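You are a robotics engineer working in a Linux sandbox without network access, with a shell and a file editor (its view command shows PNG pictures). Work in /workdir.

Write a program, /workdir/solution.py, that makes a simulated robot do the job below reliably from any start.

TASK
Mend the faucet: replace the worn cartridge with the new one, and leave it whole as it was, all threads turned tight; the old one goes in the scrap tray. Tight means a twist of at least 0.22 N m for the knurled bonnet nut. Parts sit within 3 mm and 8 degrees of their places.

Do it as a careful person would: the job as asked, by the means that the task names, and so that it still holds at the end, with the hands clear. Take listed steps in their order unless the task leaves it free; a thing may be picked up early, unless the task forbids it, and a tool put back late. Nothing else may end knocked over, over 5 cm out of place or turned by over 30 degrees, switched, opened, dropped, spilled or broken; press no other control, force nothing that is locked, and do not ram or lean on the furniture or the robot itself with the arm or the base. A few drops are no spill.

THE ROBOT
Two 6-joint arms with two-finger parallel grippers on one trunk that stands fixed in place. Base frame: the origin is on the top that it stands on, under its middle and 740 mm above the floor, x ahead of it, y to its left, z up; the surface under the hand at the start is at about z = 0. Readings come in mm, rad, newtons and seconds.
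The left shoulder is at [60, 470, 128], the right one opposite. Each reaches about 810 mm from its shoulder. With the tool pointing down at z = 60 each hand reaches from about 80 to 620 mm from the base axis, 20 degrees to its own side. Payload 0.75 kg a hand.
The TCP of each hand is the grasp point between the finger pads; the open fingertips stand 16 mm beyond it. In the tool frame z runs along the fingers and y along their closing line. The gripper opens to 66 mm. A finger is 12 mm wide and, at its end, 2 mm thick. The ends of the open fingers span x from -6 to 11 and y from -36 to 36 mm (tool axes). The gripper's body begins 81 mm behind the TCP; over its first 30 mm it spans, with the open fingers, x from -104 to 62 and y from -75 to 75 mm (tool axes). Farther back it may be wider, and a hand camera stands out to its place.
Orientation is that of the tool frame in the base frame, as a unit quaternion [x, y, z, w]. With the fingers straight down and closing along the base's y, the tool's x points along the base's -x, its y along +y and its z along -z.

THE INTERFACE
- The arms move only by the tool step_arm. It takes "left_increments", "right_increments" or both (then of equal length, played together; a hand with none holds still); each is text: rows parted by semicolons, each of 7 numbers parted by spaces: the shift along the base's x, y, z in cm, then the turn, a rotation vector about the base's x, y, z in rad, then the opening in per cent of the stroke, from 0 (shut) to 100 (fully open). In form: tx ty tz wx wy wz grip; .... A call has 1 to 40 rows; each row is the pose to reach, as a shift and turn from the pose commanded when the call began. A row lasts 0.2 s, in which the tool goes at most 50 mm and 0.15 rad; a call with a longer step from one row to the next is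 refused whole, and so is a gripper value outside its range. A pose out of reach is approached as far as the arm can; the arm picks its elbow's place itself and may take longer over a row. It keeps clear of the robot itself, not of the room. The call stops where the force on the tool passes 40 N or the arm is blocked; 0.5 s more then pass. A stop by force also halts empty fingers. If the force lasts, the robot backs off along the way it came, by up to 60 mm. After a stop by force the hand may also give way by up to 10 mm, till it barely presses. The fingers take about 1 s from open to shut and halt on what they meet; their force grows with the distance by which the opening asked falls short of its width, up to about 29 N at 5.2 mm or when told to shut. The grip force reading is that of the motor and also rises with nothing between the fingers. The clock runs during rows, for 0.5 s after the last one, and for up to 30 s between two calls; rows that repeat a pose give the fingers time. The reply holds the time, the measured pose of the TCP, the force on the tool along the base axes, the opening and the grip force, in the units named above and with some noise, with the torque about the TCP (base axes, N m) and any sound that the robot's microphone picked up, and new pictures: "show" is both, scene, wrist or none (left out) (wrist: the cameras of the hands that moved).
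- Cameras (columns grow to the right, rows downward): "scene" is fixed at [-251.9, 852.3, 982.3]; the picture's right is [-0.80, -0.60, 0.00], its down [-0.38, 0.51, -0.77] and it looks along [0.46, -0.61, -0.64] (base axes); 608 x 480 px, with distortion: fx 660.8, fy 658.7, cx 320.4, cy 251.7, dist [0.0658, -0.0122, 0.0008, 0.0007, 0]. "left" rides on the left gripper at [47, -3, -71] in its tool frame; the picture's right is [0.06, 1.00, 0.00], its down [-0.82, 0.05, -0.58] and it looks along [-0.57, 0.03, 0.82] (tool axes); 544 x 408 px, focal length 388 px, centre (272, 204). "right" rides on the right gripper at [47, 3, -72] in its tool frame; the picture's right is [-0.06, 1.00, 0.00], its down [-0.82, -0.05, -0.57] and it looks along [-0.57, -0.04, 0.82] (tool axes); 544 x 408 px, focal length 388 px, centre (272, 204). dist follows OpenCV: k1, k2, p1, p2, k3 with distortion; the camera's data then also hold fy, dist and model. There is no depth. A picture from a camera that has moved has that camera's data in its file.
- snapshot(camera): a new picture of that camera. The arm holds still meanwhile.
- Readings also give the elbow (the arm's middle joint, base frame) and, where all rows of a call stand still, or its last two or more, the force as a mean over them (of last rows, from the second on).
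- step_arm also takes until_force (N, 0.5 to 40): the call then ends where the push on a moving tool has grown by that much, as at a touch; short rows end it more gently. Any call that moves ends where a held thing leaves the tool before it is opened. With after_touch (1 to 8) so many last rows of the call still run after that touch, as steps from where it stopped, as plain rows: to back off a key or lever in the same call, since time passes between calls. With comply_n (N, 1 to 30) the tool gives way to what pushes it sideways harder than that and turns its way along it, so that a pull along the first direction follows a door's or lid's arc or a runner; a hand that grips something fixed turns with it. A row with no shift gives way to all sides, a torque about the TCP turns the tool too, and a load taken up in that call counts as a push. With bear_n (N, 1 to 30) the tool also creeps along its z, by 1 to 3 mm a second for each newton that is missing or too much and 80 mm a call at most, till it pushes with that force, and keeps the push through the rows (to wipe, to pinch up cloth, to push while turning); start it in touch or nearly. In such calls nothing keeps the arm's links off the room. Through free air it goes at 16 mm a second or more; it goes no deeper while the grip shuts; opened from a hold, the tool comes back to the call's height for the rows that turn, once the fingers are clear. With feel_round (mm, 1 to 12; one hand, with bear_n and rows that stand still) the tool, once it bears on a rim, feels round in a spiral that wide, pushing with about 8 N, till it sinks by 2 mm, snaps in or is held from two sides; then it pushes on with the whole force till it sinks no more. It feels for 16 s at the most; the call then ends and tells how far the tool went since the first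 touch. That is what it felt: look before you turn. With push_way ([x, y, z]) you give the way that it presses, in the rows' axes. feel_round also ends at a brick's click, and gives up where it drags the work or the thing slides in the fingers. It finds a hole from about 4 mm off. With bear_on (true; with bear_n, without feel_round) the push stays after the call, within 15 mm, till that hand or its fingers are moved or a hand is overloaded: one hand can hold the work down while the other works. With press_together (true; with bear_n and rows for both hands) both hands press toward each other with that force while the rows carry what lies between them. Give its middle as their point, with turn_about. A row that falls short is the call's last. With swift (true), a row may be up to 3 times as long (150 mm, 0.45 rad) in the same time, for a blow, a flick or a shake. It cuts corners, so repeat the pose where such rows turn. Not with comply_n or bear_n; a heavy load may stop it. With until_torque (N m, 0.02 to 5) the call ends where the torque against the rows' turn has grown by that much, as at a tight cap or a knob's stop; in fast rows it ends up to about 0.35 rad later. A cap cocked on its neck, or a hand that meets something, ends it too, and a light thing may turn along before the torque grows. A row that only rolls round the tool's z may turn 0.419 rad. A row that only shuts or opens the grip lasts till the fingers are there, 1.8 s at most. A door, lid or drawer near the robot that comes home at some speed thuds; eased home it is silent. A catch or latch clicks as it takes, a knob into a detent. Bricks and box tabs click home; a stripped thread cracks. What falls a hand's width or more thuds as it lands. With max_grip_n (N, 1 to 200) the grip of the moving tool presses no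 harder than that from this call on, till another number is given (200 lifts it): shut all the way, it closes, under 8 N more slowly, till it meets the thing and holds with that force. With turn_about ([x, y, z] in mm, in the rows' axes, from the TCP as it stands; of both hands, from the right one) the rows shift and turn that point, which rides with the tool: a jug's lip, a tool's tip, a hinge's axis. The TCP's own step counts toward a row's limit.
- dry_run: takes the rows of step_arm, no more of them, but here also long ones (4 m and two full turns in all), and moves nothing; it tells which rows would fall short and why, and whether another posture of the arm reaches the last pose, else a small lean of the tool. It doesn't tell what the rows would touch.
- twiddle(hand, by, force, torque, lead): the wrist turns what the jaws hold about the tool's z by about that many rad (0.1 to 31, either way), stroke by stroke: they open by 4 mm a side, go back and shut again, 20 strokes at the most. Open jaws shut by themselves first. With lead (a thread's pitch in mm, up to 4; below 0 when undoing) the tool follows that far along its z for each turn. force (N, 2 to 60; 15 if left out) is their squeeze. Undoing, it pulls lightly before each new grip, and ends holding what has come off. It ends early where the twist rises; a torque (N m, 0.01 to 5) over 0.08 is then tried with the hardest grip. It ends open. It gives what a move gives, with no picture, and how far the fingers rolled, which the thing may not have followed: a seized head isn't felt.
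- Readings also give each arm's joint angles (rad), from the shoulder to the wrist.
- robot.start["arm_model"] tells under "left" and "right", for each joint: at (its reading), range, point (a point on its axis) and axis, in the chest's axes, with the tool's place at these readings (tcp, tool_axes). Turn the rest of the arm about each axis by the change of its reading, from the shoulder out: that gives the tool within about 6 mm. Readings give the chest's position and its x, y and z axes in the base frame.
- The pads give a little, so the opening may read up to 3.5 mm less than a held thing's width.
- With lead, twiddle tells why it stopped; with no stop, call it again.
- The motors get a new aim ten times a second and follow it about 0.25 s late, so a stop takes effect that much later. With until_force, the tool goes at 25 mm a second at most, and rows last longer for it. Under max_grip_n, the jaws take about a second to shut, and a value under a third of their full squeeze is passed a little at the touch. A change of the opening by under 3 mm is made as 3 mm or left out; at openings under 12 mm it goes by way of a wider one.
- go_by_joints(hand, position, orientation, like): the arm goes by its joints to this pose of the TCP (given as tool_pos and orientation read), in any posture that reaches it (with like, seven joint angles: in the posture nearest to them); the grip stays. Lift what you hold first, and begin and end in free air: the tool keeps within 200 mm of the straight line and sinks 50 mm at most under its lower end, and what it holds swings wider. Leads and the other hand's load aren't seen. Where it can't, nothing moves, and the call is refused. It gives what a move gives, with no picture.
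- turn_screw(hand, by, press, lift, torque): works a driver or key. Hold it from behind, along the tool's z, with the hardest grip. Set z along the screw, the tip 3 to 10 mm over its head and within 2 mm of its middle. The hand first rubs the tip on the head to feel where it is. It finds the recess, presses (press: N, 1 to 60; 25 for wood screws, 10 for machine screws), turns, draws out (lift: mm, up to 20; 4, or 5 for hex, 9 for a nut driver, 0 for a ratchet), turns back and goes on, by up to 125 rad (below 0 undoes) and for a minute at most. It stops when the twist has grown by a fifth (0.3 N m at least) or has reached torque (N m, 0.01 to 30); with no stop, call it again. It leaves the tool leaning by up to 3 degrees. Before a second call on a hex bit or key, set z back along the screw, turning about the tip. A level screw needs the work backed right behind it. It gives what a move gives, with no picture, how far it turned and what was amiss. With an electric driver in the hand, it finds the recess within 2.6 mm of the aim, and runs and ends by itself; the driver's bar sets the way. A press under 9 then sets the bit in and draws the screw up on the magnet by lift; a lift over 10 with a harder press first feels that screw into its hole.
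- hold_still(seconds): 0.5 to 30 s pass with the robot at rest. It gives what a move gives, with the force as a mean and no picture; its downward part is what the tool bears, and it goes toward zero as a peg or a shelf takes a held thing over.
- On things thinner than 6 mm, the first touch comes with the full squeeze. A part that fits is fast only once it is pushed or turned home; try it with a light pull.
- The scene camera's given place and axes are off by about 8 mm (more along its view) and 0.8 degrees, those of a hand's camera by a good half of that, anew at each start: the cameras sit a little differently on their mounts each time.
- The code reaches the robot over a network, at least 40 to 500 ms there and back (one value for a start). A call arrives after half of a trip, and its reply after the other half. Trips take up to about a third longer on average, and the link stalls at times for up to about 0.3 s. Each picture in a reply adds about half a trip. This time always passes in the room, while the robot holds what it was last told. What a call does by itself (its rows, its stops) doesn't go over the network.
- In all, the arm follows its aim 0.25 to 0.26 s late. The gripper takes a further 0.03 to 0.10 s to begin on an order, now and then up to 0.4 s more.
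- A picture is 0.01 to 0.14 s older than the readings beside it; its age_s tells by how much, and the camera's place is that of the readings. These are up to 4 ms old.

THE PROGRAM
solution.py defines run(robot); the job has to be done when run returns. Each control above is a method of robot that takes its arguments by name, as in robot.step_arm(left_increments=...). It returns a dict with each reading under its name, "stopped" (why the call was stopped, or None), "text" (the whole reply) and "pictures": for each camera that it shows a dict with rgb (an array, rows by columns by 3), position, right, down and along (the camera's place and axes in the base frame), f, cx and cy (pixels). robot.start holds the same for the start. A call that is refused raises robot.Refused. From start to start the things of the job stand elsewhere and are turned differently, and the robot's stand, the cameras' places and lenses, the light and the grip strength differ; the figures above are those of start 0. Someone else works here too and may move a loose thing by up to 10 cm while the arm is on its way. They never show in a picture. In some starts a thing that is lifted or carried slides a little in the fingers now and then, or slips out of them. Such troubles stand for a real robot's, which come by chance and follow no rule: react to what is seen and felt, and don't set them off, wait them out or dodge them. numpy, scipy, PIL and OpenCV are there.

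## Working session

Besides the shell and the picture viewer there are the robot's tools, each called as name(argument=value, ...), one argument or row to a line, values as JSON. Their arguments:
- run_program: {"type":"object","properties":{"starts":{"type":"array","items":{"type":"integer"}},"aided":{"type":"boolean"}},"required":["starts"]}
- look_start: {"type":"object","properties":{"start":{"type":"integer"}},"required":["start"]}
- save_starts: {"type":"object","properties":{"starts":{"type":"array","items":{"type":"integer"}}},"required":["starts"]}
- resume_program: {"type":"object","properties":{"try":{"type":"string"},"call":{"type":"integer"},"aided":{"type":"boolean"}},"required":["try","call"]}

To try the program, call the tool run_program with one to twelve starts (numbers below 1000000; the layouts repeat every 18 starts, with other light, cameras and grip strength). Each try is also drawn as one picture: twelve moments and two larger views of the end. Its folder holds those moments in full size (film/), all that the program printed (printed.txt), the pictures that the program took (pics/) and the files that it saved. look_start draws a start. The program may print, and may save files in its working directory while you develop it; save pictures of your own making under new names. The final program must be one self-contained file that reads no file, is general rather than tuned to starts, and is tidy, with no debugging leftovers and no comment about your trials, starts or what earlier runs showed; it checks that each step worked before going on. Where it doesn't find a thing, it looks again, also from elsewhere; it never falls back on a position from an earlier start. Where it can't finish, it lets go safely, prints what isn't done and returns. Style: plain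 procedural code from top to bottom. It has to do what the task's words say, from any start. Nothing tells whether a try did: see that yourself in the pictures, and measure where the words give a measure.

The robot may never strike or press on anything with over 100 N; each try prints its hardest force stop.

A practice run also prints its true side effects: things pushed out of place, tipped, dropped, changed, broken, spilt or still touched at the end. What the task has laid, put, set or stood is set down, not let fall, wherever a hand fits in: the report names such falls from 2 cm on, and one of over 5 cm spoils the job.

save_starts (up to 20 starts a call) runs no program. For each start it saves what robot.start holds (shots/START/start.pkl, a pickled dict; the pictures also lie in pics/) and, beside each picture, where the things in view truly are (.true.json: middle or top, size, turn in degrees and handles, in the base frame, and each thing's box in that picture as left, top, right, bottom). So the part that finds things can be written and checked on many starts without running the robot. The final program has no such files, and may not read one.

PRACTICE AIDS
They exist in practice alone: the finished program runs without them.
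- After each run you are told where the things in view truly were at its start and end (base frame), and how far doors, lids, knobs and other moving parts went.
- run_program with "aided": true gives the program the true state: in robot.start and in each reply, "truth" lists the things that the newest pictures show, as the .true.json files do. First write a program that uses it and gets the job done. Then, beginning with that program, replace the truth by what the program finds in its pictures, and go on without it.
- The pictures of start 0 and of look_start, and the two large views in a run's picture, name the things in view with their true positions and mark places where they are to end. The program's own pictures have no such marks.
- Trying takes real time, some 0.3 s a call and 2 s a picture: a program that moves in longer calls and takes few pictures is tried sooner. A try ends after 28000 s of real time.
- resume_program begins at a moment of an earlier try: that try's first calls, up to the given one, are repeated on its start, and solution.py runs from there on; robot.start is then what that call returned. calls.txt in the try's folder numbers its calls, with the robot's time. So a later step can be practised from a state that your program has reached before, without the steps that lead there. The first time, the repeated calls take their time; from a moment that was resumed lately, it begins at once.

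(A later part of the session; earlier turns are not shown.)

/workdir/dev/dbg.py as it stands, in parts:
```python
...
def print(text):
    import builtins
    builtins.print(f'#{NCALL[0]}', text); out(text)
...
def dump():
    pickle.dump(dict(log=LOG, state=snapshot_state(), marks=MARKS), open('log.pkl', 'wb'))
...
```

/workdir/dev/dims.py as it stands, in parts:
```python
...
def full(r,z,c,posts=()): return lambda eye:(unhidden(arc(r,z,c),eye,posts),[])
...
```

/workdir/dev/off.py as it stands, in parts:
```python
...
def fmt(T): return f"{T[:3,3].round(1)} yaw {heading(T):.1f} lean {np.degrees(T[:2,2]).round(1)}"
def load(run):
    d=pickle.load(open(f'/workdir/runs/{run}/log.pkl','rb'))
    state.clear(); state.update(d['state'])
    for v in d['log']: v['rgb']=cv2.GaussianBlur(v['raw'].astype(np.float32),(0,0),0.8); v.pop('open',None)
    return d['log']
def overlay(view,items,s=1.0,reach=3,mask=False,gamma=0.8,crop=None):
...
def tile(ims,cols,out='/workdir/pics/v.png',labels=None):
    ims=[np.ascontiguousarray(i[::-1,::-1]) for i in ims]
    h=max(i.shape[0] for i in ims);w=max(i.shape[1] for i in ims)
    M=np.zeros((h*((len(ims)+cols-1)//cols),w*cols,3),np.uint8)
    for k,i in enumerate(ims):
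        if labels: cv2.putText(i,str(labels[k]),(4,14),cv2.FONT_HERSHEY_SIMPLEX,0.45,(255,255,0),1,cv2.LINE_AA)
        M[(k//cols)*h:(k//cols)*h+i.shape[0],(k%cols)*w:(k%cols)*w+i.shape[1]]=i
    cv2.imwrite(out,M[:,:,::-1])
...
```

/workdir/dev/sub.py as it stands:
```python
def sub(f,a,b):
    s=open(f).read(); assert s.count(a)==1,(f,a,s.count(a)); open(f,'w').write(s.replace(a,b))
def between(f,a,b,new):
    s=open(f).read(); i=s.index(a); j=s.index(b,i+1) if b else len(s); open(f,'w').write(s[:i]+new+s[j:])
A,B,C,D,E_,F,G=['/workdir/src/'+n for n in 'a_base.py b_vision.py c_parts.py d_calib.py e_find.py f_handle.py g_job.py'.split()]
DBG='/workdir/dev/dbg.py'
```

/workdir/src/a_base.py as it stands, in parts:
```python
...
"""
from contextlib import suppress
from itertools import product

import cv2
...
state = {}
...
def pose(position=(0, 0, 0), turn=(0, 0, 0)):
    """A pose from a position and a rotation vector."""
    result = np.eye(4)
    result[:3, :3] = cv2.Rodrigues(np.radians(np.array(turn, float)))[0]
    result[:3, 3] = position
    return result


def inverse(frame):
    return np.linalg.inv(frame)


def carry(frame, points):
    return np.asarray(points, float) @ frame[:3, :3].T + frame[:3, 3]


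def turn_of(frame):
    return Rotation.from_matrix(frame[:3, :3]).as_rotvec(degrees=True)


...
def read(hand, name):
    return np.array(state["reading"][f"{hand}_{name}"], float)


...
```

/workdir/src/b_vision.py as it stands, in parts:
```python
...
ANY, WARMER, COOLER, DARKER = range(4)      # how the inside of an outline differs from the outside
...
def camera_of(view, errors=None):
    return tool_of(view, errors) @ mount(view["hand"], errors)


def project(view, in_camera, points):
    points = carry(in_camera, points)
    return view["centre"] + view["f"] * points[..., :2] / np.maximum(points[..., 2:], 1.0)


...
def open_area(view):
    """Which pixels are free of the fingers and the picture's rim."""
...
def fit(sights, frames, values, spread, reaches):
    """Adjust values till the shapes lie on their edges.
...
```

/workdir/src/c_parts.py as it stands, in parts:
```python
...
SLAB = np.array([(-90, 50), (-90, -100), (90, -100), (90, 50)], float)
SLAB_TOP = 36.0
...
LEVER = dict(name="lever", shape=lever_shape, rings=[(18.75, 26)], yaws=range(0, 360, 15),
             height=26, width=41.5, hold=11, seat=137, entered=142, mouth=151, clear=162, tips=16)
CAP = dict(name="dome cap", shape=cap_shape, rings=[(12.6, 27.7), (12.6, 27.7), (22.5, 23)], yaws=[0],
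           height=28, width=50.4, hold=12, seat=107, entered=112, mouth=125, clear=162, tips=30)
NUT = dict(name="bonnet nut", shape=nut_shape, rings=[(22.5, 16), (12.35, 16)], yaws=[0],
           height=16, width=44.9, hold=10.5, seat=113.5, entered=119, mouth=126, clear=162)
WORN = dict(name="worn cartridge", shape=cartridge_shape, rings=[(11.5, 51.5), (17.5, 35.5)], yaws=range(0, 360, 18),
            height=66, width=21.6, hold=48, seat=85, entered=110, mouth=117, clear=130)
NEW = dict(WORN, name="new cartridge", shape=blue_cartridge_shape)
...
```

View /workdir/pics/v.png

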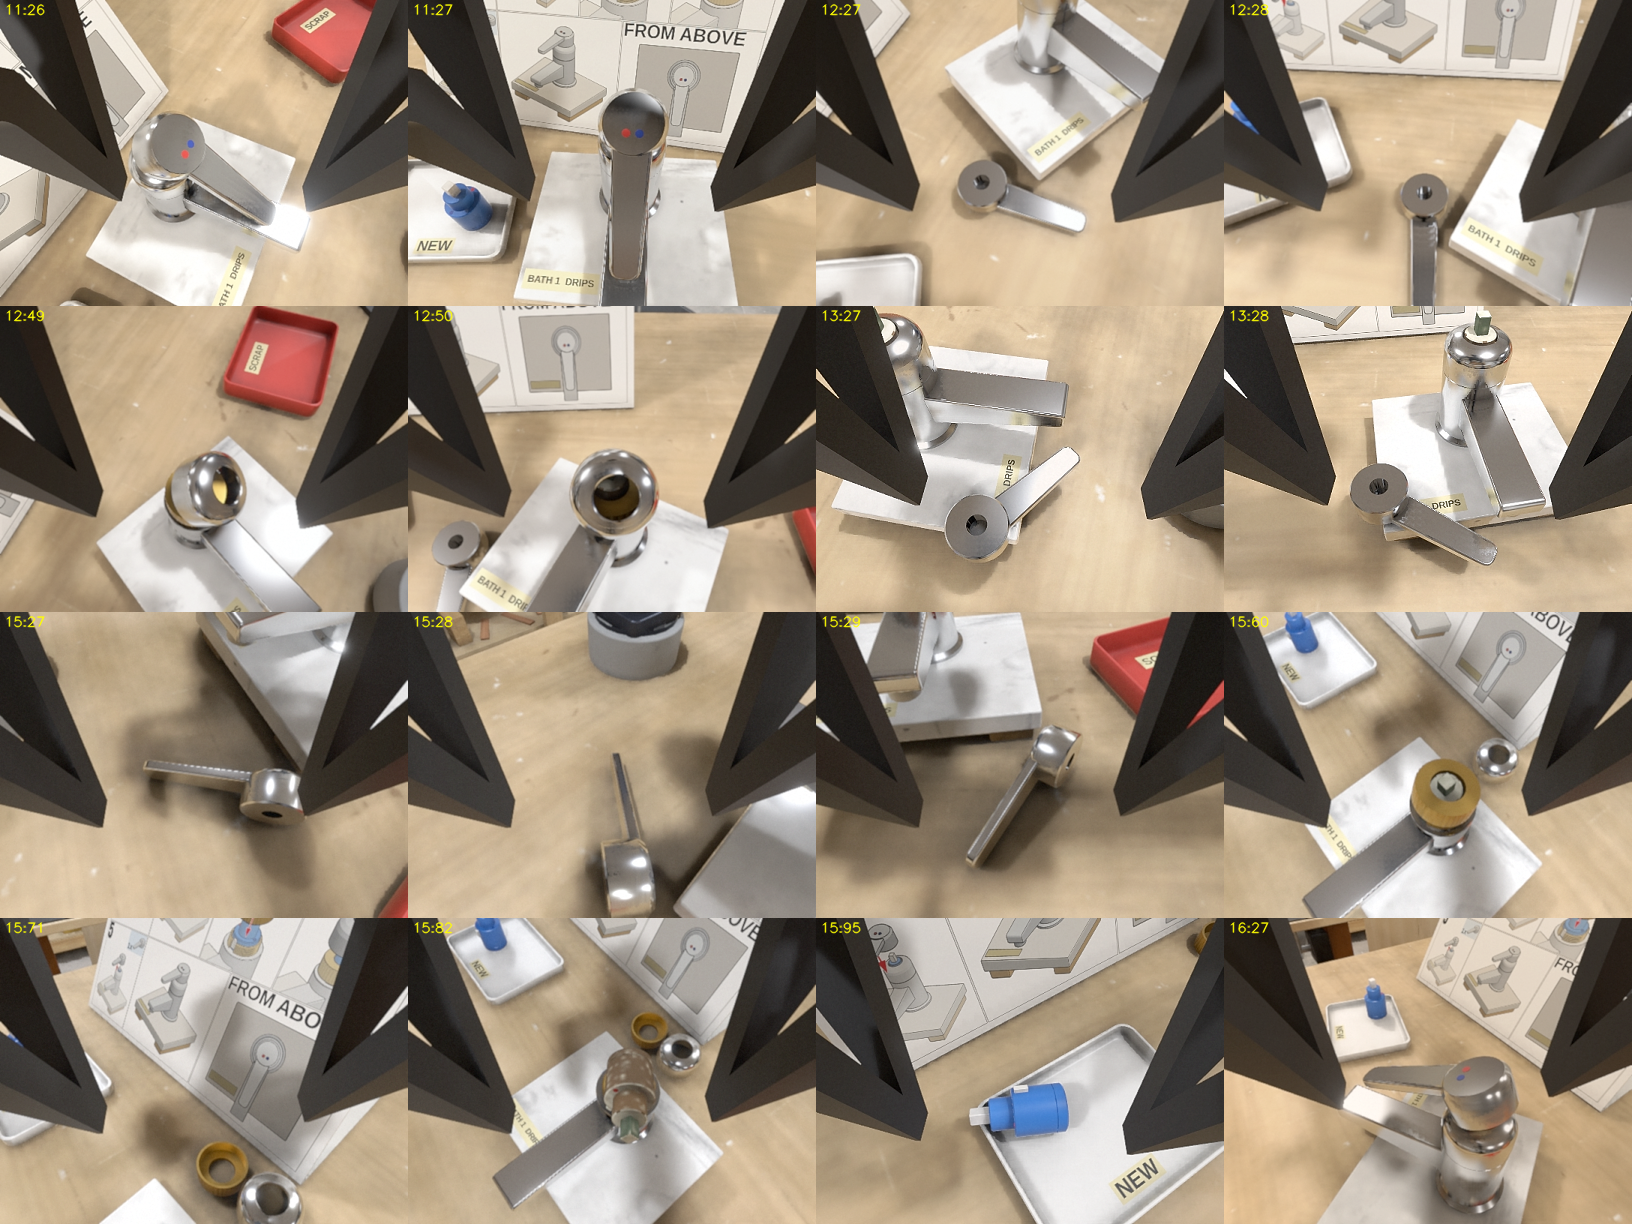

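```bash
cd /workdir && cp -r src src_old4 && cat > src/ea_fallen.py <<'E'


# ---------------------------------------------------------------- recognising a part in any posture
# A solid is a closed profile (radius, height) turned about the part's axis; the lever's has its arm added.

PROFILES = {
    LEVER["name"]: [(6.3, 0), (22, 0), (21, 22), (18.75, 26), (0, 26), (0, 14), (6.3, 14)],
    CAP["name"]: [(23.6, 0), (25.6, 0), (25.6, 13), (24.7, 19), (22.6, 23.2), (18, 26.8), (12.6, 27.7),
                  (12.6, 25.7), (17.5, 24.8), (22.7, 19), (23.6, 13)],
    NUT["name"]: [(20, 0), (22.5, 0), (22.5, 16), (12.35, 16), (12.35, 13), (20, 13)],
    WORN["name"]: [(0, 0), (17.5, 0), (17.5, 35.5), (11.5, 35.5), (11.5, 51.5), (5, 51.5), (5, 66), (0, 66)],
}
PROFILES[NEW["name"]] = PROFILES[WORN["name"]]
LEVER_ARM = np.array([(-10.3, -98, 19.5), (10.3, -19, 25.5)])


def unit(vectors):
    return vectors / (np.linalg.norm(vectors, axis=-1, keepdims=True) + 1e-9)


def box_gap(points, low, high):
    """How far points are outside a box."""
    excess = np.maximum(np.array(low) - points, points - np.array(high))
    return np.linalg.norm(np.maximum(excess, 0), axis=-1) + np.minimum(excess.max(-1), 0)


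def mesh_edges(grid, spacing=3.5):
    """Samples along the edges of a closed grid of corners: point, direction and the normals either side."""
    ways = [np.roll(grid, -1, axis) - grid for axis in (0, 1)]
    normals = unit(np.cross(ways[1] + np.roll(ways[1], -1, 0), ways[0]))
    samples = []
    for axis, way in enumerate(ways):
        lengths = np.linalg.norm(way, axis=2) / spacing
        passed = np.cumsum(lengths, axis) - lengths + 0.5
        for i, j in np.ndindex(lengths.shape):
            for mark in np.arange(np.ceil(passed[i, j]), passed[i, j] + lengths[i, j]):
                point = grid[i, j] + way[i, j] * (mark - passed[i, j]) / lengths[i, j]
                samples.append((point, unit(way[i, j]), normals[i, j], normals[i - axis, j - 1 + axis]))
    return np.array(samples)


@cache
def solid(name):
    """A part's edge samples, and a table over height and radius of the distance from its surface."""
    profile = np.array(PROFILES[name], float)
    angles = np.arange(48) * np.pi / 24
    edges = mesh_edges(np.array([[(r * np.cos(a), r * np.sin(a), z) for a in angles] for r, z in profile]))
    if name == LEVER["name"]:
        (left, tip, bottom), (right, root, top) = LEVER_ARM
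        corners = np.array([(left, tip), (right, tip), (right, root), (left, root)])
        levels = [(corners * 0 + corners.mean(0), bottom), (corners, bottom), (corners, top),
                  (corners * 0 + corners.mean(0), top)]
        edges = np.vstack([edges, mesh_edges(np.array([np.c_[xy, np.full(4, z)] for xy, z in levels]), 5)])
    polygon = np.where(profile == 0, (-5, 0), profile).astype(np.float32)
    table = [[-cv2.pointPolygonTest(polygon, (r, z), True) for r in np.arange(0, 45, 0.5)] for z in np.arange(-20, 90, 0.5)]
    return edges, np.array(table)


def part_gap(part, points):
    """How far points in a part's frame are from its surface; 15 mm or more counts as far."""
    table = solid(part["name"])[1]
    rows = np.clip(2 * points[..., 2] + 40.5, 0, table.shape[0] - 1).astype(int)
    columns = np.clip(2 * np.hypot(points[..., 0], points[..., 1]) + 0.5, 0, table.shape[1] - 1).astype(int)
    return np.minimum(table[rows, columns], box_gap(points, *LEVER_ARM)) if part is LEVER else table[rows, columns]


def solid_shape(part):
    """A part's shape for an eye on any side: the sharp edges and the contours that show."""
    def shape(eye):
        points, ways, one, two = solid(part["name"])[0].transpose(1, 0, 2)
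        first, second = [((eye - points) * normals).sum(1) > 0 for normals in (one, two)]
        keep = (first != second) | first & ((one * two).sum(1) < 0.65)
        points, ways = points[keep], ways[keep]
        rays = points[:, None] + unit(eye - points)[:, None] * (np.arange(1.2, 8, 0.4) ** 2)[:, None]
        keep = part_gap(part, rays).min(1) > -0.45
        return np.c_[points, points + ways / 10, np.full(len(points), ANY)][keep], []
    return shape


def middle_of(part):
    return np.array([0, 0, part["height"] / 2])


def lowest(part, place):
    """The height of the lowest point of a part."""
    return carry(place, solid(part["name"])[0][:, 0])[:, 2].min()


def edge_maps(view, spread):
    """For twelve directions, how well the picture has an edge that runs so within spread pixels."""
    shades = np.log(view["rgb"] + 25)
    dx, dy = [cv2.Sobel(shades, cv2.CV_32F, *order) for order in ((1, 0), (0, 1))]
    disc = cv2.getStructuringElement(cv2.MORPH_ELLIPSE, (2 * spread + 1,) * 2)
    maps = []
    for angle in np.arange(12) * np.pi / 12:
        cos, sin = float(np.cos(angle)), float(np.sin(angle))
        across, along = np.abs(dy * cos - dx * sin).max(2), np.abs(dx * cos + dy * sin).max(2)
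        edge = np.maximum(across - 2 * along, 0) / (across + 0.25)
        maps.append(cv2.GaussianBlur(cv2.dilate(edge, disc), (0, 0), 0.5 + spread / 2))
    return np.where(open_area(view) > 0, maps - 0.7 * np.mean(maps, 0), np.nan).astype(np.float32)


def likeness(sights, part, turn, points):
    """How well the pictures' edges suit a part that is turned so, for its middle at each of the points."""
    total, count = 0, 0
    for view, camera, maps in sights:
        from_base, centred = inverse(camera), turn @ pose(-middle_of(part))
        outline = solid_shape(part)(carry(inverse(centred), camera[:3, 3] - points.mean(0)))[0]
        starts, ends = [carry(centred, outline[:, k:k + 3]) for k in (0, 3)]
        ways = project(view, from_base, ends + points.mean(0)) - project(view, from_base, starts + points.mean(0))
        bins = np.round(np.arctan2(ways[:, 1], ways[:, 0]) * 12 / np.pi).astype(int) % 12
        x, y, z = (carry(from_base, points).T.astype(np.float32)[:, :, None]
                   + (from_base[:3, :3] @ starts.T).astype(np.float32)[:, None])
        columns, rows = [np.clip(side / z * view["f"] + float(centre + 0.5), 0, size - 1).astype(np.int32)
                         for side, centre, size in zip((x, y), view["centre"], maps.shape[:0:-1])]
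        values = maps.ravel()[(bins * maps.shape[1] + rows) * maps.shape[2] + columns]
        total, count = total + np.nansum(values, 1), count + np.isfinite(values).sum(1)
    return total / (count + 60)


def sights_of(views, target, play):
    """The views that have a point in their picture, made ready for a search with this much play (mm)."""
    sights = []
    for view in views:
        camera = camera_of(view)
        if (np.abs(project(view, inverse(camera), target) - view["centre"]) < view["centre"] + 50).all():
            spread = round(play * view["f"] / np.linalg.norm(target - camera[:3, 3]))
            if ("edges", spread) not in view:
                view["edges", spread] = edge_maps(view, spread)
            sights.append((view, camera, view["edges", spread]))
    return sights


def lattice(*spans):
    return np.stack(np.meshgrid(*[np.arange(-span, span + 1, 4.0) for span in spans]), -1).reshape(-1, 3)


def best_of(sights, part, turn, points):
    scores = likeness(sights, part, turn, points)
    return scores.max(), pose(points[scores.argmax()]) @ turn @ pose(-middle_of(part))


def refine(views, part, place):
    """Fit a part's pose to several views; returns how well it suits them, and the pose."""
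    def placed(values):
        return place @ pose(middle_of(part) + values[:3], values[3:]) @ pose(-middle_of(part))

    sights = sights_of(views, carry(place, middle_of(part)), 0.7)
    values, _ = fit([(view, solid_shape(part)) for view, _, _ in sights],
                    lambda values: [inverse(camera) @ placed(values) for _, camera, _ in sights],
                    np.zeros(6), np.array([4.0, 4, 4, 8, 8, 8]), (8, 5, 3))
    place = placed(values)
    return best_of(sights, part, pose(turn=turn_of(place)), carry(place, [middle_of(part)]))


def resting_turns(part):
    """The ways in which a part can lie on a level top."""
    yaws = range(0, 360, 10)
    flat = [pose(turn=(0, 0, yaw)) @ pose(turn=(0, roll, 0)) for roll in (0, 180) for yaw in (yaws if part is LEVER else [0])]
    droop = pose(turn=(7 * (part is LEVER), 0, 0))
    return flat + [pose(turn=(0, 0, yaw)) @ droop @ pose(turn=(0, roll, 0))
                   for roll in ((90, -90) if part is LEVER else [90]) for yaw in yaws]


def all_turns(part):
    turns = []
    for tilt in range(0, 181, 18):
        for way in np.linspace(0, 2 * np.pi, int(20 * np.sin(np.radians(tilt))) + 1, endpoint=False):
            leant = pose(turn=(tilt * np.cos(way), tilt * np.sin(way), 0))
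            turns += [leant @ pose(turn=(0, 0, yaw)) for yaw in (range(0, 360, 15) if part is LEVER else [0])]
    return turns


def level_at(hand, points):
    """The height of the slab or the bench under points."""
    on_slab = box_gap(carry(inverse(state[hand]["faucet"]), points)[..., :2], SLAB.min(0), SLAB.max(0)) < 0
    return SLAB_TOP * on_slab


def rough_places(hand, views, part, around, span):
    """Poses in which a part may lie on bench or slab, the likeliest first."""
    found = []
    for x, y in product(np.arange(-span, span + 1, 100), repeat=2):
        points = lattice(48, 48, 0) + (around[0] + x, around[1] + y, 0)
        points[:, 2] = level_at(hand, points)
        sights = sights_of(views, points.mean(0), 2)
        if sights:
            found += sorted([best_of(sights, part, turn, points - (0, 0, lowest(part, turn @ pose(-middle_of(part)))))
                             for turn in resting_turns(part)], key=lambda each: -each[0])[:2]
    return sorted(found, key=lambda each: -each[0])


def exact_place(views, part, middle, spans):
    """The pose that suits a part best among all with its middle near a point."""
    sights, points = sights_of(views, middle, 2), lattice(*spans) + middle
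    found = sorted([best_of(sights, part, turn, points) for turn in all_turns(part)], key=lambda each: -each[0])
    return max([refine(views, part, place) for _, place in found[:6]], key=lambda each: each[0])
E
python3 - <<'E'
exec(open('/workdir/dev/sub.py').read())
sub(A,"from contextlib import suppress\n","from contextlib import suppress\nfrom functools import cache\n")
E
cat > dev/cases.py <<'E'
CASES=[('032_start11',LEVER,21,26,30),('032_start12',LEVER,22,27,31),('032_start12',CAP,33,38,42),('032_start12',CAP,44,49,53),
('032_start13',LEVER,22,27,31),('032_start13',CAP,33,38,42),('032_start13',CAP,44,49,53),('032_start15',LEVER,22,27,31),('032_start15',CAP,33,38,42),('032_start15',CAP,44,49,53),
('032_start15',NUT,55,60,64),('032_start15',NUT,66,71,75),('032_start15',WORN,77,82,86),('032_start15',NEW,90,95,99),('032_start16',LEVER,22,27,31)]
KEYS={'lever':'lever','dome cap':'dome','bonnet nut':'bonnet','worn cartridge':'worn','new cartridge':'new cart'}
def truth_in(views,part):
    for v in views[::-1]:
        for t in v['truth'] or []:
            if KEYS[part['name']] in t['name']: return t
def crop_at(v,part,place,s=1.5,half=75,reach=3):
    T=inverse(camera_of(v))@place
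    c=project(v,T,(0,-25*(part is LEVER),part['height']/2)); c=np.clip(c,half,[544-half,408-half])
    return overlay(v,[(solid_shape(part),T)],s,reach=reach,crop=(c[0]-half,c[1]-half,c[0]+half,c[1]+half))
E
cat > dev/t41.py <<'E'
exec(open('/workdir/dev/off.py').read()); exec(open('/workdir/dev/cases.py').read())
import time
ims=[];labs=[];res={}
for k,(run,part,a,b,c) in enumerate(CASES):
    log=load(run); views=log[b:c]; t=truth_in(views,part)
    t0=time.time()
    mid=np.array(t['centre'],float)
    s,place=exact_place(views,part,mid,(40,40,20) if part is LEVER else (20,20,12)) if 0 else (None,None)
    if part is LEVER:
        hand=views[0]['hand']
        if mid[2]<100: mid=carry(rough_places(hand,views,part,mid,0)[0][1],middle_of(part))
        else: mid=carry(state[hand]['faucet'],(0,0,160))
    s,place=exact_place(views,part,mid,(16,16,16))
    print(k,run,part['name'],f"{s:.2f}",carry(place,middle_of(part)).round(0),f"tilt {np.degrees(np.arccos(place[2,2])):.0f} low {lowest(part,place):.0f} truth",t['centre'],t['tilt'],t['foot_top_z'],f"{time.time()-t0:.1f}s",flush=True)
    res[k]=place
    for v in views[:3]: ims.append(crop_at(v,part,place,1.0,90)); labs.append(k)
pickle.dump(res,open('/workdir/dev/places.pkl','wb'))
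tile(ims,9,labels=labs)
E
python3 dev/t41.py
```

```text
0 032_start11 lever 0.33 [278.  92. 155.] tilt 40 low 97 truth [244.0, 95.0, 132.0] 39 [84.0, 180.0] 25.0s
1 032_start12 lever 0.36 [225. 160.  12.] tilt 176 low -3 truth [190.0, 162.0, 13.0] 180 [0.0, 26.0] 25.2s
2 032_start12 dome cap 0.37 [235.  11. 131.] tilt 8 low 113 truth [240.0, 18.0, 129.0] 9 [110.0, 149.0] 3.5s
3 032_start12 dome cap 0.39 [221.   9. 138.] tilt 40 low 111 truth [226.0, 15.0, 137.0] 41 [103.0, 171.0] 3.5s
4 032_start13 lever 0.37 [181. 123.  51.] tilt 176 low 36 truth [158.0, 89.0, 52.0] 180 [39.0, 65.0] 27.7s
5 032_start13 dome cap 0.38 [267.  45. 124.] tilt 1 low 109 truth [262.0, 44.0, 122.0] 0 [108.0, 136.0] 4.9s
6 032_start13 dome cap 0.43 [273.  58. 137.] tilt 41 low 110 truth [269.0, 57.0, 136.0] 41 [103.0, 170.0] 4.8s
7 032_start15 lever 0.28 [ 196. -174.   23.] tilt 89 low 0 truth [154.0, -154.0, 17.0] 90 [-13.0, 47.0] 26.3s
8 032_start15 dome cap 0.36 [314. -64. 130.] tilt 8 low 113 truth [303.0, -62.0, 129.0] 9 [110.0, 148.0] 3.1s
9 032_start15 dome cap 0.36 [419. -35.  13.] tilt 4 low -3 truth [408.0, -33.0, 14.0] 0 [0.0, 28.0] 3.2s
10 032_start15 bonnet nut 0.40 [314. -66. 131.] tilt 15 low 118 truth [304.0, -63.0, 130.0] 15 [115.0, 145.0] 3.1s
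11 032_start15 bonnet nut 0.42 [409.  14.   9.] tilt 176 low -1 truth [400.0, 18.0, 8.0] 180 [0.0, 16.0] 3.5s
12 032_start15 worn cartridge 0.31 [303. -81. 136.] tilt 70 low 108 truth [292.0, -78.0, 134.0] 71 [99.0, 169.0] 3.5s
13 032_start15 new cartridge 0.35 [341. 295.  21.] tilt 89 low 3 truth [339.0, 293.0, 23.0] 89 [-3.0, 49.0] 3.0s
14 032_start16 lever 0.20 [331. -10. 163.] tilt 34 low 117 truth [312.0, 25.0, 141.0] 24 [104.0, 177.0] 25.5s
```

View /workdir/pics/v.png

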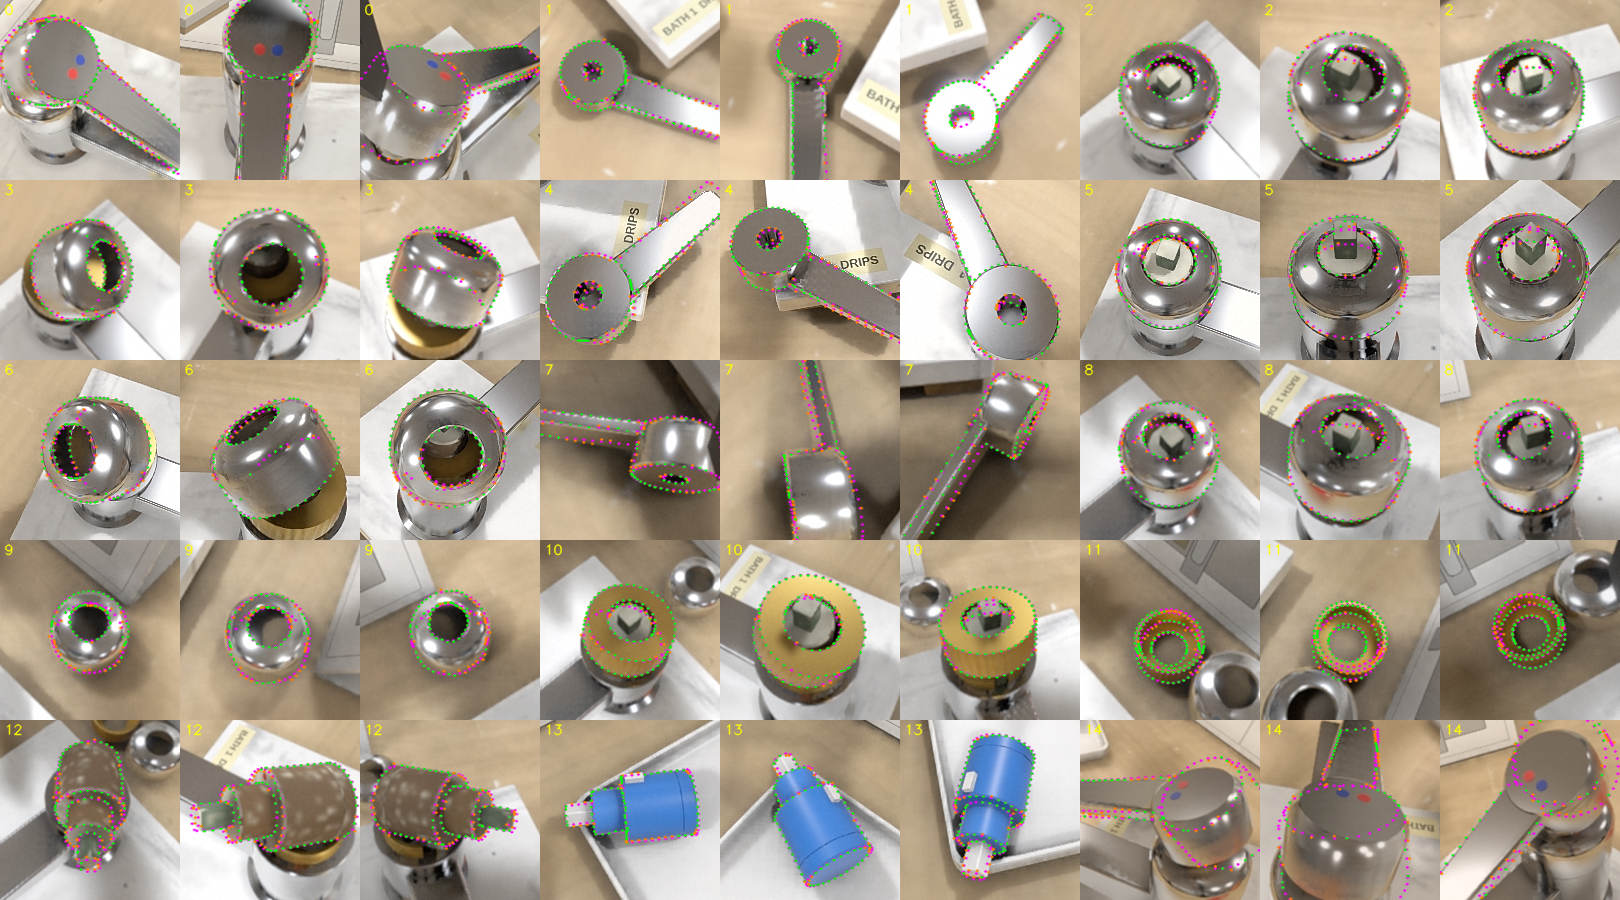

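```bash
cd /workdir && cat > dev/t42.py <<'E'
exec(open('/workdir/dev/off.py').read()); exec(open('/workdir/dev/cases.py').read())
res=pickle.load(open('/workdir/dev/places.pkl','rb'))
ims=[]
for k,idx in ((7,(1,2,3)),(14,(0,3)),(4,(3,))):
    run,part,a,b,c=CASES[k]; log=load(run)
    for i in idx:
        v=log[b+i]; T=inverse(camera_of(v))@res[k]
        c=project(v,T,(0,-30,13)); half=135; c=np.clip(c,half,[544-half,408-half])
        ims.append(overlay(v,[],1.9,crop=(c[0]-half,c[1]-half,c[0]+half,c[1]+half)))
tile(ims,3)
E
python3 dev/t42.py
```

```text
(no output)
```

View /workdir/pics/v.png

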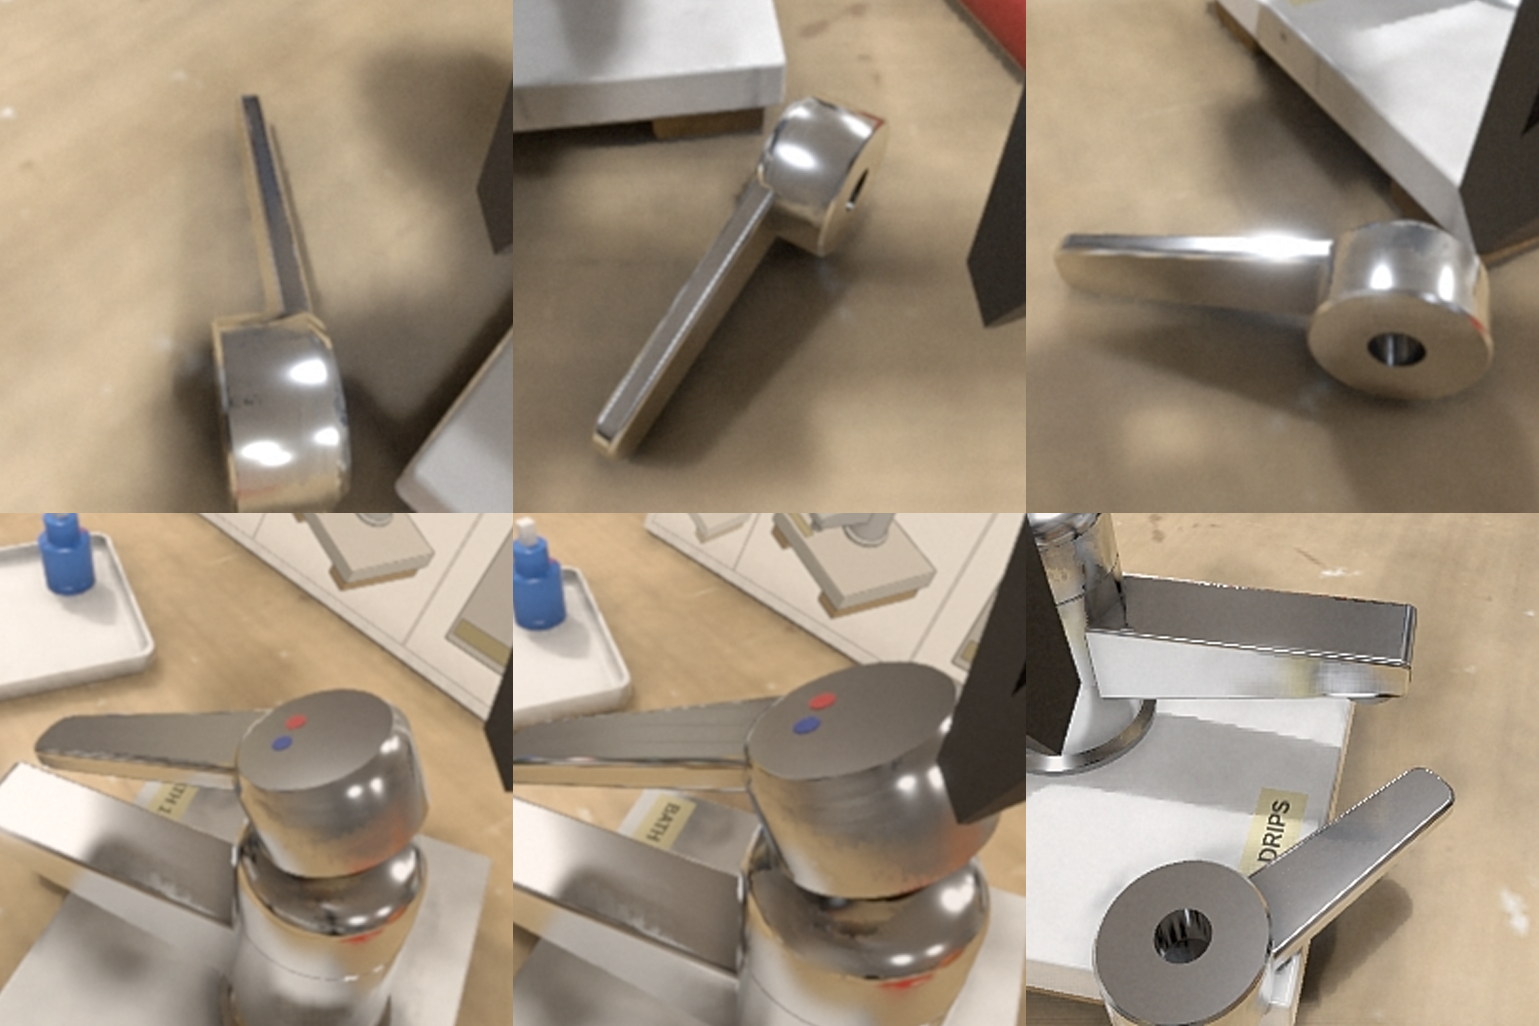

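```bash
cd /workdir && python3 - <<'E'
exec(open('/workdir/dev/sub.py').read())
EA='/workdir/src/ea_fallen.py'
sub(EA,"LEVER_ARM = np.array([(-10.3, -98, 19.5), (10.3, -19, 25.5)])",
"ARM_CORNERS = np.array([(-8.5, -98, 20), (8.5, -98, 20), (11, -19, 17), (-11, -19, 17)])      # of its underside\nARM_TOP = 25.5")
between(EA,"        (left, tip, bottom)","    polygon =","""        top = ARM_CORNERS * (1, 1, 0) + (0, 0, ARM_TOP)
        rings = [np.tile(ARM_CORNERS.mean(0), (4, 1)), ARM_CORNERS, top, np.tile(top.mean(0), (4, 1))]
        edges = np.vstack([edges, mesh_edges(np.array(rings), 5)])
""")
sub(EA,"    return np.minimum(table[rows, columns], box_gap(points, *LEVER_ARM)) if part is LEVER else table[rows, columns]",
"""    if part is not LEVER:
        return table[rows, columns]
    half, _, bottom = [np.interp(points[..., 1], ARM_CORNERS[1:3, 1], ends) for ends in ARM_CORNERS[1:3].T]
    beside = np.max([np.abs(points[..., 0]) - half, bottom - points[..., 2], points[..., 2] - ARM_TOP,
                     ARM_CORNERS[1, 1] - points[..., 1], points[..., 1]], axis=0)
    return np.minimum(table[rows, columns], beside)""")
E
cat > dev/t43.py <<'E'
exec(open('/workdir/dev/off.py').read()); exec(open('/workdir/dev/cases.py').read())
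import copy
res=pickle.load(open('/workdir/dev/places.pkl','rb'))
data=[]
for k in (0,1,4,7,14):
    run,part,a,b,c=CASES[k]; log=load(run); views=log[b:c]
    data.append([k,views,copy.deepcopy(dict(state)),res[k]])
names='r0 r1 z1 r2 z2 rt rs hw_root hw_tip zb_root zb_tip ztop ytip'.split()
p=np.array([21.7,21.3,14,20.3,22,18.75,6.8,11,8.5,17,20,25.5,-98])
def setp(p):
    global ARM_CORNERS,ARM_TOP
    r0,r1,z1,r2,z2,rt,rs,hr,ht,br,bt,zt,yt=p
    PROFILES['lever']=[(rs,0),(r0,0),(r1,z1),(r2,z2),(rt,26),(0,26),(0,14),(rs,14)]
    ARM_CORNERS=np.array([(-ht,yt,bt),(ht,yt,bt),(hr,-19,br),(-hr,-19,br)]); ARM_TOP=zt
    solid.cache_clear()
def total(refit=False):
    s=[]
    for d in data:
        state.clear(); state.update(d[2])
        if refit: d[3]=refine(d[1],LEVER,d[3])[1]
        m=carry(d[3],[middle_of(LEVER)])
        s.append(likeness(sights_of(d[1],m[0],0.2),LEVER,pose(turn=turn_of(d[3])),m)[0])
    return np.array(s)
setp(p)
d=data[-1]; state.clear(); state.update(d[2]); s,d[3]=exact_place(d[1],LEVER,carry(state[d[1][0]['hand']]['faucet'],(0,0,158)),(16,16,12)); print(s,fmt(d[3]))
for it in range(5):
    best=total(True); print(best,best.sum(),dict(zip(names,p.round(1))),flush=True); best=best.sum()
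    for i in range(len(p)):
        for dl in (0.4,-0.4):
            dl*=4 if names[i] in('z1','z2') else 1
            while True:
                q=p.copy(); q[i]+=dl; setp(q); s=total().sum()
                if s>best+1e-4: best,p=s,q
                else: break
    setp(p)
ims=[]
for d in data:
    state.clear(); state.update(d[2]); print(d[0],np.degrees(np.arccos(d[3][2,2])).round(),lowest(LEVER,d[3]).round(1), fmt(d[3]))
    for v in d[1][:2]: ims.append(crop_at(v,LEVER,d[3],1.3,125,0))
tile(ims,5)
E
python3 dev/t43.py
```

```text
0.2098043545809659 [335.2 -14.3 149.8] yaw -154.9 lean [-24.4  17.6]
[0.27 0.32 0.31 0.24 0.18] 1.3113739254161882 {'r0': np.float64(21.7), 'r1': np.float64(21.3), 'z1': np.float64(14.0), 'r2': np.float64(20.3), 'z2': np.float64(22.0), 'rt': np.float64(18.8), 'rs': np.float64(6.8), 'hw_root': np.float64(11.0), 'hw_tip': np.float64(8.5), 'zb_root': np.float64(17.0), 'zb_tip': np.float64(20.0), 'ztop': np.float64(25.5), 'ytip': np.float64(-98.0)}
[0.29 0.34 0.32 0.26 0.26] 1.4621984707333242 {'r0': np.float64(21.3), 'r1': np.float64(21.3), 'z1': np.float64(12.4), 'r2': np.float64(21.9), 'z2': np.float64(20.4), 'rt': np.float64(18.8), 'rs': np.float64(6.8), 'hw_root': np.float64(11.0), 'hw_tip': np.float64(7.7), 'zb_root': np.float64(16.6), 'zb_tip': np.float64(19.6), 'ztop': np.float64(25.5), 'ytip': np.float64(-96.4)}
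[0.29 0.33 0.32 0.26 0.33] 1.5351765481444226 {'r0': np.float64(21.3), 'r1': np.float64(21.3), 'z1': np.float64(9.2), 'r2': np.float64(21.9), 'z2': np.float64(20.4), 'rt': np.float64(18.4), 'rs': np.float64(6.8), 'hw_root': np.float64(11.0), 'hw_tip': np.float64(7.7), 'zb_root': np.float64(16.6), 'zb_tip': np.float64(19.2), 'ztop': np.float64(25.9), 'ytip': np.float64(-96.4)}
[0.29 0.34 0.33 0.26 0.33] 1.5437335005213684 {'r0': np.float64(21.3), 'r1': np.float64(21.7), 'z1': np.float64(10.8), 'r2': np.float64(21.9), 'z2': np.float64(20.4), 'rt': np.float64(18.4), 'rs': np.float64(6.8), 'hw_root': np.float64(11.0), 'hw_tip': np.float64(7.7), 'zb_root': np.float64(16.6), 'zb_tip': np.float64(19.2), 'ztop': np.float64(25.9), 'ytip': np.float64(-96.4)}
[0.3  0.34 0.33 0.27 0.33] 1.5565321959261829 {'r0': np.float64(21.3), 'r1': np.float64(21.7), 'z1': np.float64(10.8), 'r2': np.float64(21.9), 'z2': np.float64(20.4), 'rt': np.float64(18.4), 'rs': np.float64(6.8), 'hw_root': np.float64(11.0), 'hw_tip': np.float64(7.7), 'zb_root': np.float64(16.6), 'zb_tip': np.float64(18.8), 'ztop': np.float64(25.9), 'ytip': np.float64(-96.4)}
0 40.0 98.5 [285.7  93.4 146.3] yaw -85.8 lean [-36.8  -2.7]
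1 178.0 -1.0 [225.1 159.4  25.7] yaw -84.5 lean [-1.2 -1.6]
4 179.0 38.0 [181.1 123.3  64.4] yaw -30.9 lean [ 0.8 -1.2]
7 90.0 1.6 [ 189.2 -185.5   23.7] yaw -120.1 lean [28.8 49.5]
14 26.0 119.6 [331.8  -9.4 144.2] yaw -150.0 lean [-13.3  20.8]
```

View /workdir/pics/v.png

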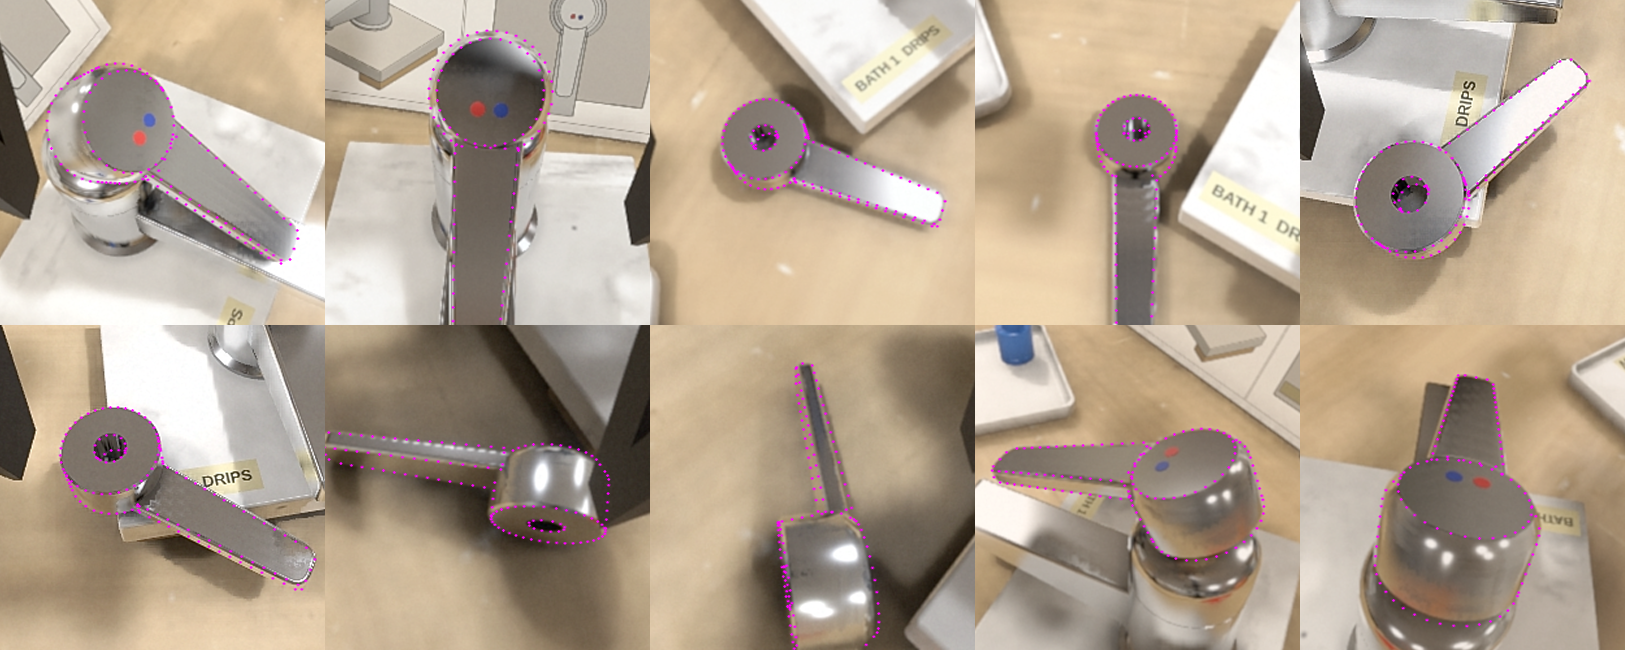

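```bash
cd /workdir && python3 - <<'E'
exec(open('/workdir/dev/sub.py').read())
EA='/workdir/src/ea_fallen.py'
between(EA,'    LEVER["name"]: [','    CAP["name"]','    LEVER["name"]: [(6.8, 0), (21.4, 0), (21.9, 20.5), (18.5, 26), (0, 26), (0, 14), (6.8, 14)],\n')
between(EA,'ARM_CORNERS = ','\n\ndef unit','ARM_CORNERS = np.array([(-7.7, -96.5, 19.2), (7.7, -96.5, 19.2), (11, -19, 16.6), (-11, -19, 16.6)])\nARM_TOP = 25.9\n')
between(EA,'def refine(','def resting_turns','''def refine(views, part, place):
    """Fit a part's pose to several views; returns how well it suits them, and the pose."""
    def placed(values):
        return place @ pose(middle_of(part) + values[:3], values[3:]) @ pose(-middle_of(part))

    for angle in (8, 5, 5, 3):
        middle = carry(place, middle_of(part))
        sights = sights_of(views, middle, 2)
        turns = [pose(turn=turn_of(place)) @ pose(turn=angle * way) for way in np.vstack([np.eye(4, 3), -np.eye(3)])]
        place = best_first([best_of(sights, part, turn, middle + lattice(8, 8, 8) / 2) for turn in turns])[0][1]
    sights = sights_of(views, middle, 0.7)
    values, _ = fit([(view, solid_shape(part)) for view, _, _ in sights],
                    lambda values: [inverse(camera) @ placed(values) for _, camera, _ in sights],
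                    np.zeros(6), np.array([4.0, 4, 4, 8, 8, 8]), (8, 5, 3))
    place = placed(values)
    return best_of(sights, part, pose(turn=turn_of(place)), carry(place, [middle_of(part)]))


''')
sub(EA,'def refine(','''def best_first(choices):
    return sorted(choices, key=lambda choice: -choice[0])


def refine(''')
between(EA,'def rough_places',None,'''def rough_places(hand, views, part, around, span):
    """Poses in which a part may lie on bench or slab, the likeliest first."""
    found = []
    for x, y in product(np.arange(-span, span + 1, 100), repeat=2):
        points = lattice(48, 48, 0) + (around[0] + x, around[1] + y, 0)
        points[:, 2] = level_at(hand, points)
        sights = sights_of(views, points.mean(0), 2)
        if sights:
            rests = [(turn, lowest(part, turn @ pose(-middle_of(part)))) for turn in resting_turns(part)]
            found += best_first([best_of(sights, part, turn, points - (0, 0, low)) for turn, low in rests])[:1]
    return best_first(found)


def exact_place(views, part, middle, spans):
    """The pose that suits a part best among all with its middle near a point."""
    sights, points = sights_of(views, middle, 2), lattice(*spans) + middle
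    found = best_first([best_of(sights, part, turn, points) for turn in all_turns(part)])
    return best_first([refine(views, part, place) for _, place in found[:8]])[0]
''')
E
cat > dev/t44.py <<'E'
exec(open('/workdir/dev/off.py').read()); exec(open('/workdir/dev/cases.py').read())
import time
res=pickle.load(open('/workdir/dev/places.pkl','rb'))
for k,(run,part,a,b,c) in enumerate(CASES):
    if k%2!=int(sys.argv[1]): continue
    log=load(run); views=log[a:b]; hand=views[0]['hand']; t0=time.time()
    true=carry(res[k],middle_of(part)); f=state[hand]['faucet']
    around=f[:2,3] if part is not NEW else true[:2]+(20,30)
    r=rough_places(hand,views,part,around,200); t1=time.time()-t0
    txt=' '.join(f"{s:.2f}/{refine(views,part,p)[0]:.2f}({np.linalg.norm(carry(p,middle_of(part))-true):.0f})" for s,p in r[:5])
    s,p=exact_place(views,part,carry(f,(0,0,158 if part is LEVER else 135)),(16,16,16)) if part is not NEW else (0,res[k])
    print(k,part['name'],f"z {true[2]:.0f}",txt,f"| top {s:.2f}({np.linalg.norm(carry(p,middle_of(part))-true):.0f})",f"{t1:.0f}s {time.time()-t0:.0f}s",flush=True)
E
(OMP_NUM_THREADS=1 python3 dev/t44.py 0 > /tmp/a.txt & OMP_NUM_THREADS=1 python3 dev/t44.py 1 > /tmp/b.txt; wait); sort -n /tmp/a.txt /tmp/b.txt
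```

```text
0 lever z 155 0.24/0.28(262) 0.22/0.23(284) 0.22/0.24(174) 0.22/0.21(178) 0.22/0.25(290) | top 0.36(1) 20s 51s
1 lever z 12 0.26/0.32(1) 0.25/0.32(89) 0.25/0.25(348) 0.24/0.24(372) 0.18/0.15(220) | top 0.18(190) 21s 51s
2 dome cap z 131 0.31/0.36(256) 0.26/0.22(262) 0.23/0.31(254) 0.22/0.21(190) 0.22/0.30(267) | top 0.31(1) 7s 12s
3 dome cap z 138 0.29/0.23(264) 0.25/0.35(264) 0.24/0.24(191) 0.24/0.28(240) 0.21/0.30(279) | top 0.35(0) 7s 12s
4 lever z 51 0.29/0.38(3) 0.22/0.19(321) 0.20/0.17(330) 0.20/0.21(326) 0.19/0.21(122) | top 0.23(139) 23s 54s
5 dome cap z 124 0.23/0.30(272) 0.22/0.21(259) 0.22/0.25(239) 0.21/0.25(156) 0.21/0.20(138) | top 0.36(2) 7s 12s
6 dome cap z 137 0.29/0.20(231) 0.27/0.20(233) 0.24/0.21(262) 0.23/0.20(244) 0.23/0.18(143) | top 0.37(1) 7s 12s
7 lever z 23 0.29/0.27(2) 0.22/0.23(138) 0.22/0.27(112) 0.19/0.17(127) 0.19/0.17(95) | top 0.19(189) 21s 52s
8 dome cap z 130 0.26/0.24(210) 0.24/0.25(215) 0.22/0.26(193) 0.19/0.18(84) 0.19/0.18(86) | top 0.30(2) 6s 12s
9 dome cap z 13 0.25/0.22(287) 0.24/0.35(252) 0.22/0.15(269) 0.22/0.23(2) 0.20/0.22(160) | top 0.31(141) 7s 12s
10 bonnet nut z 131 0.28/0.30(218) 0.26/0.25(204) 0.25/0.23(167) 0.24/0.24(243) 0.23/0.22(225) | top 0.37(1) 7s 12s
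11 bonnet nut z 9 0.37/0.34(1) 0.30/0.21(301) 0.26/0.19(310) 0.25/0.26(290) 0.25/0.26(49) | top 0.28(179) 6s 11s
12 worn cartridge z 136 0.17/0.22(190) 0.16/0.12(174) 0.16/0.14(172) 0.16/0.16(215) 0.16/0.16(262) | top 0.31(2) 7s 12s
13 new cartridge z 21 0.33/0.32(4) 0.21/0.23(29) 0.19/0.14(284) 0.17/0.10(112) 0.16/0.14(255) | top 0.00(0) 6s 8s
14 lever z 163 0.23/0.26(274) 0.23/0.25(278) 0.22/0.22(221) 0.20/0.22(117) 0.19/0.28(218) | top 0.29(8) 22s 50s
```

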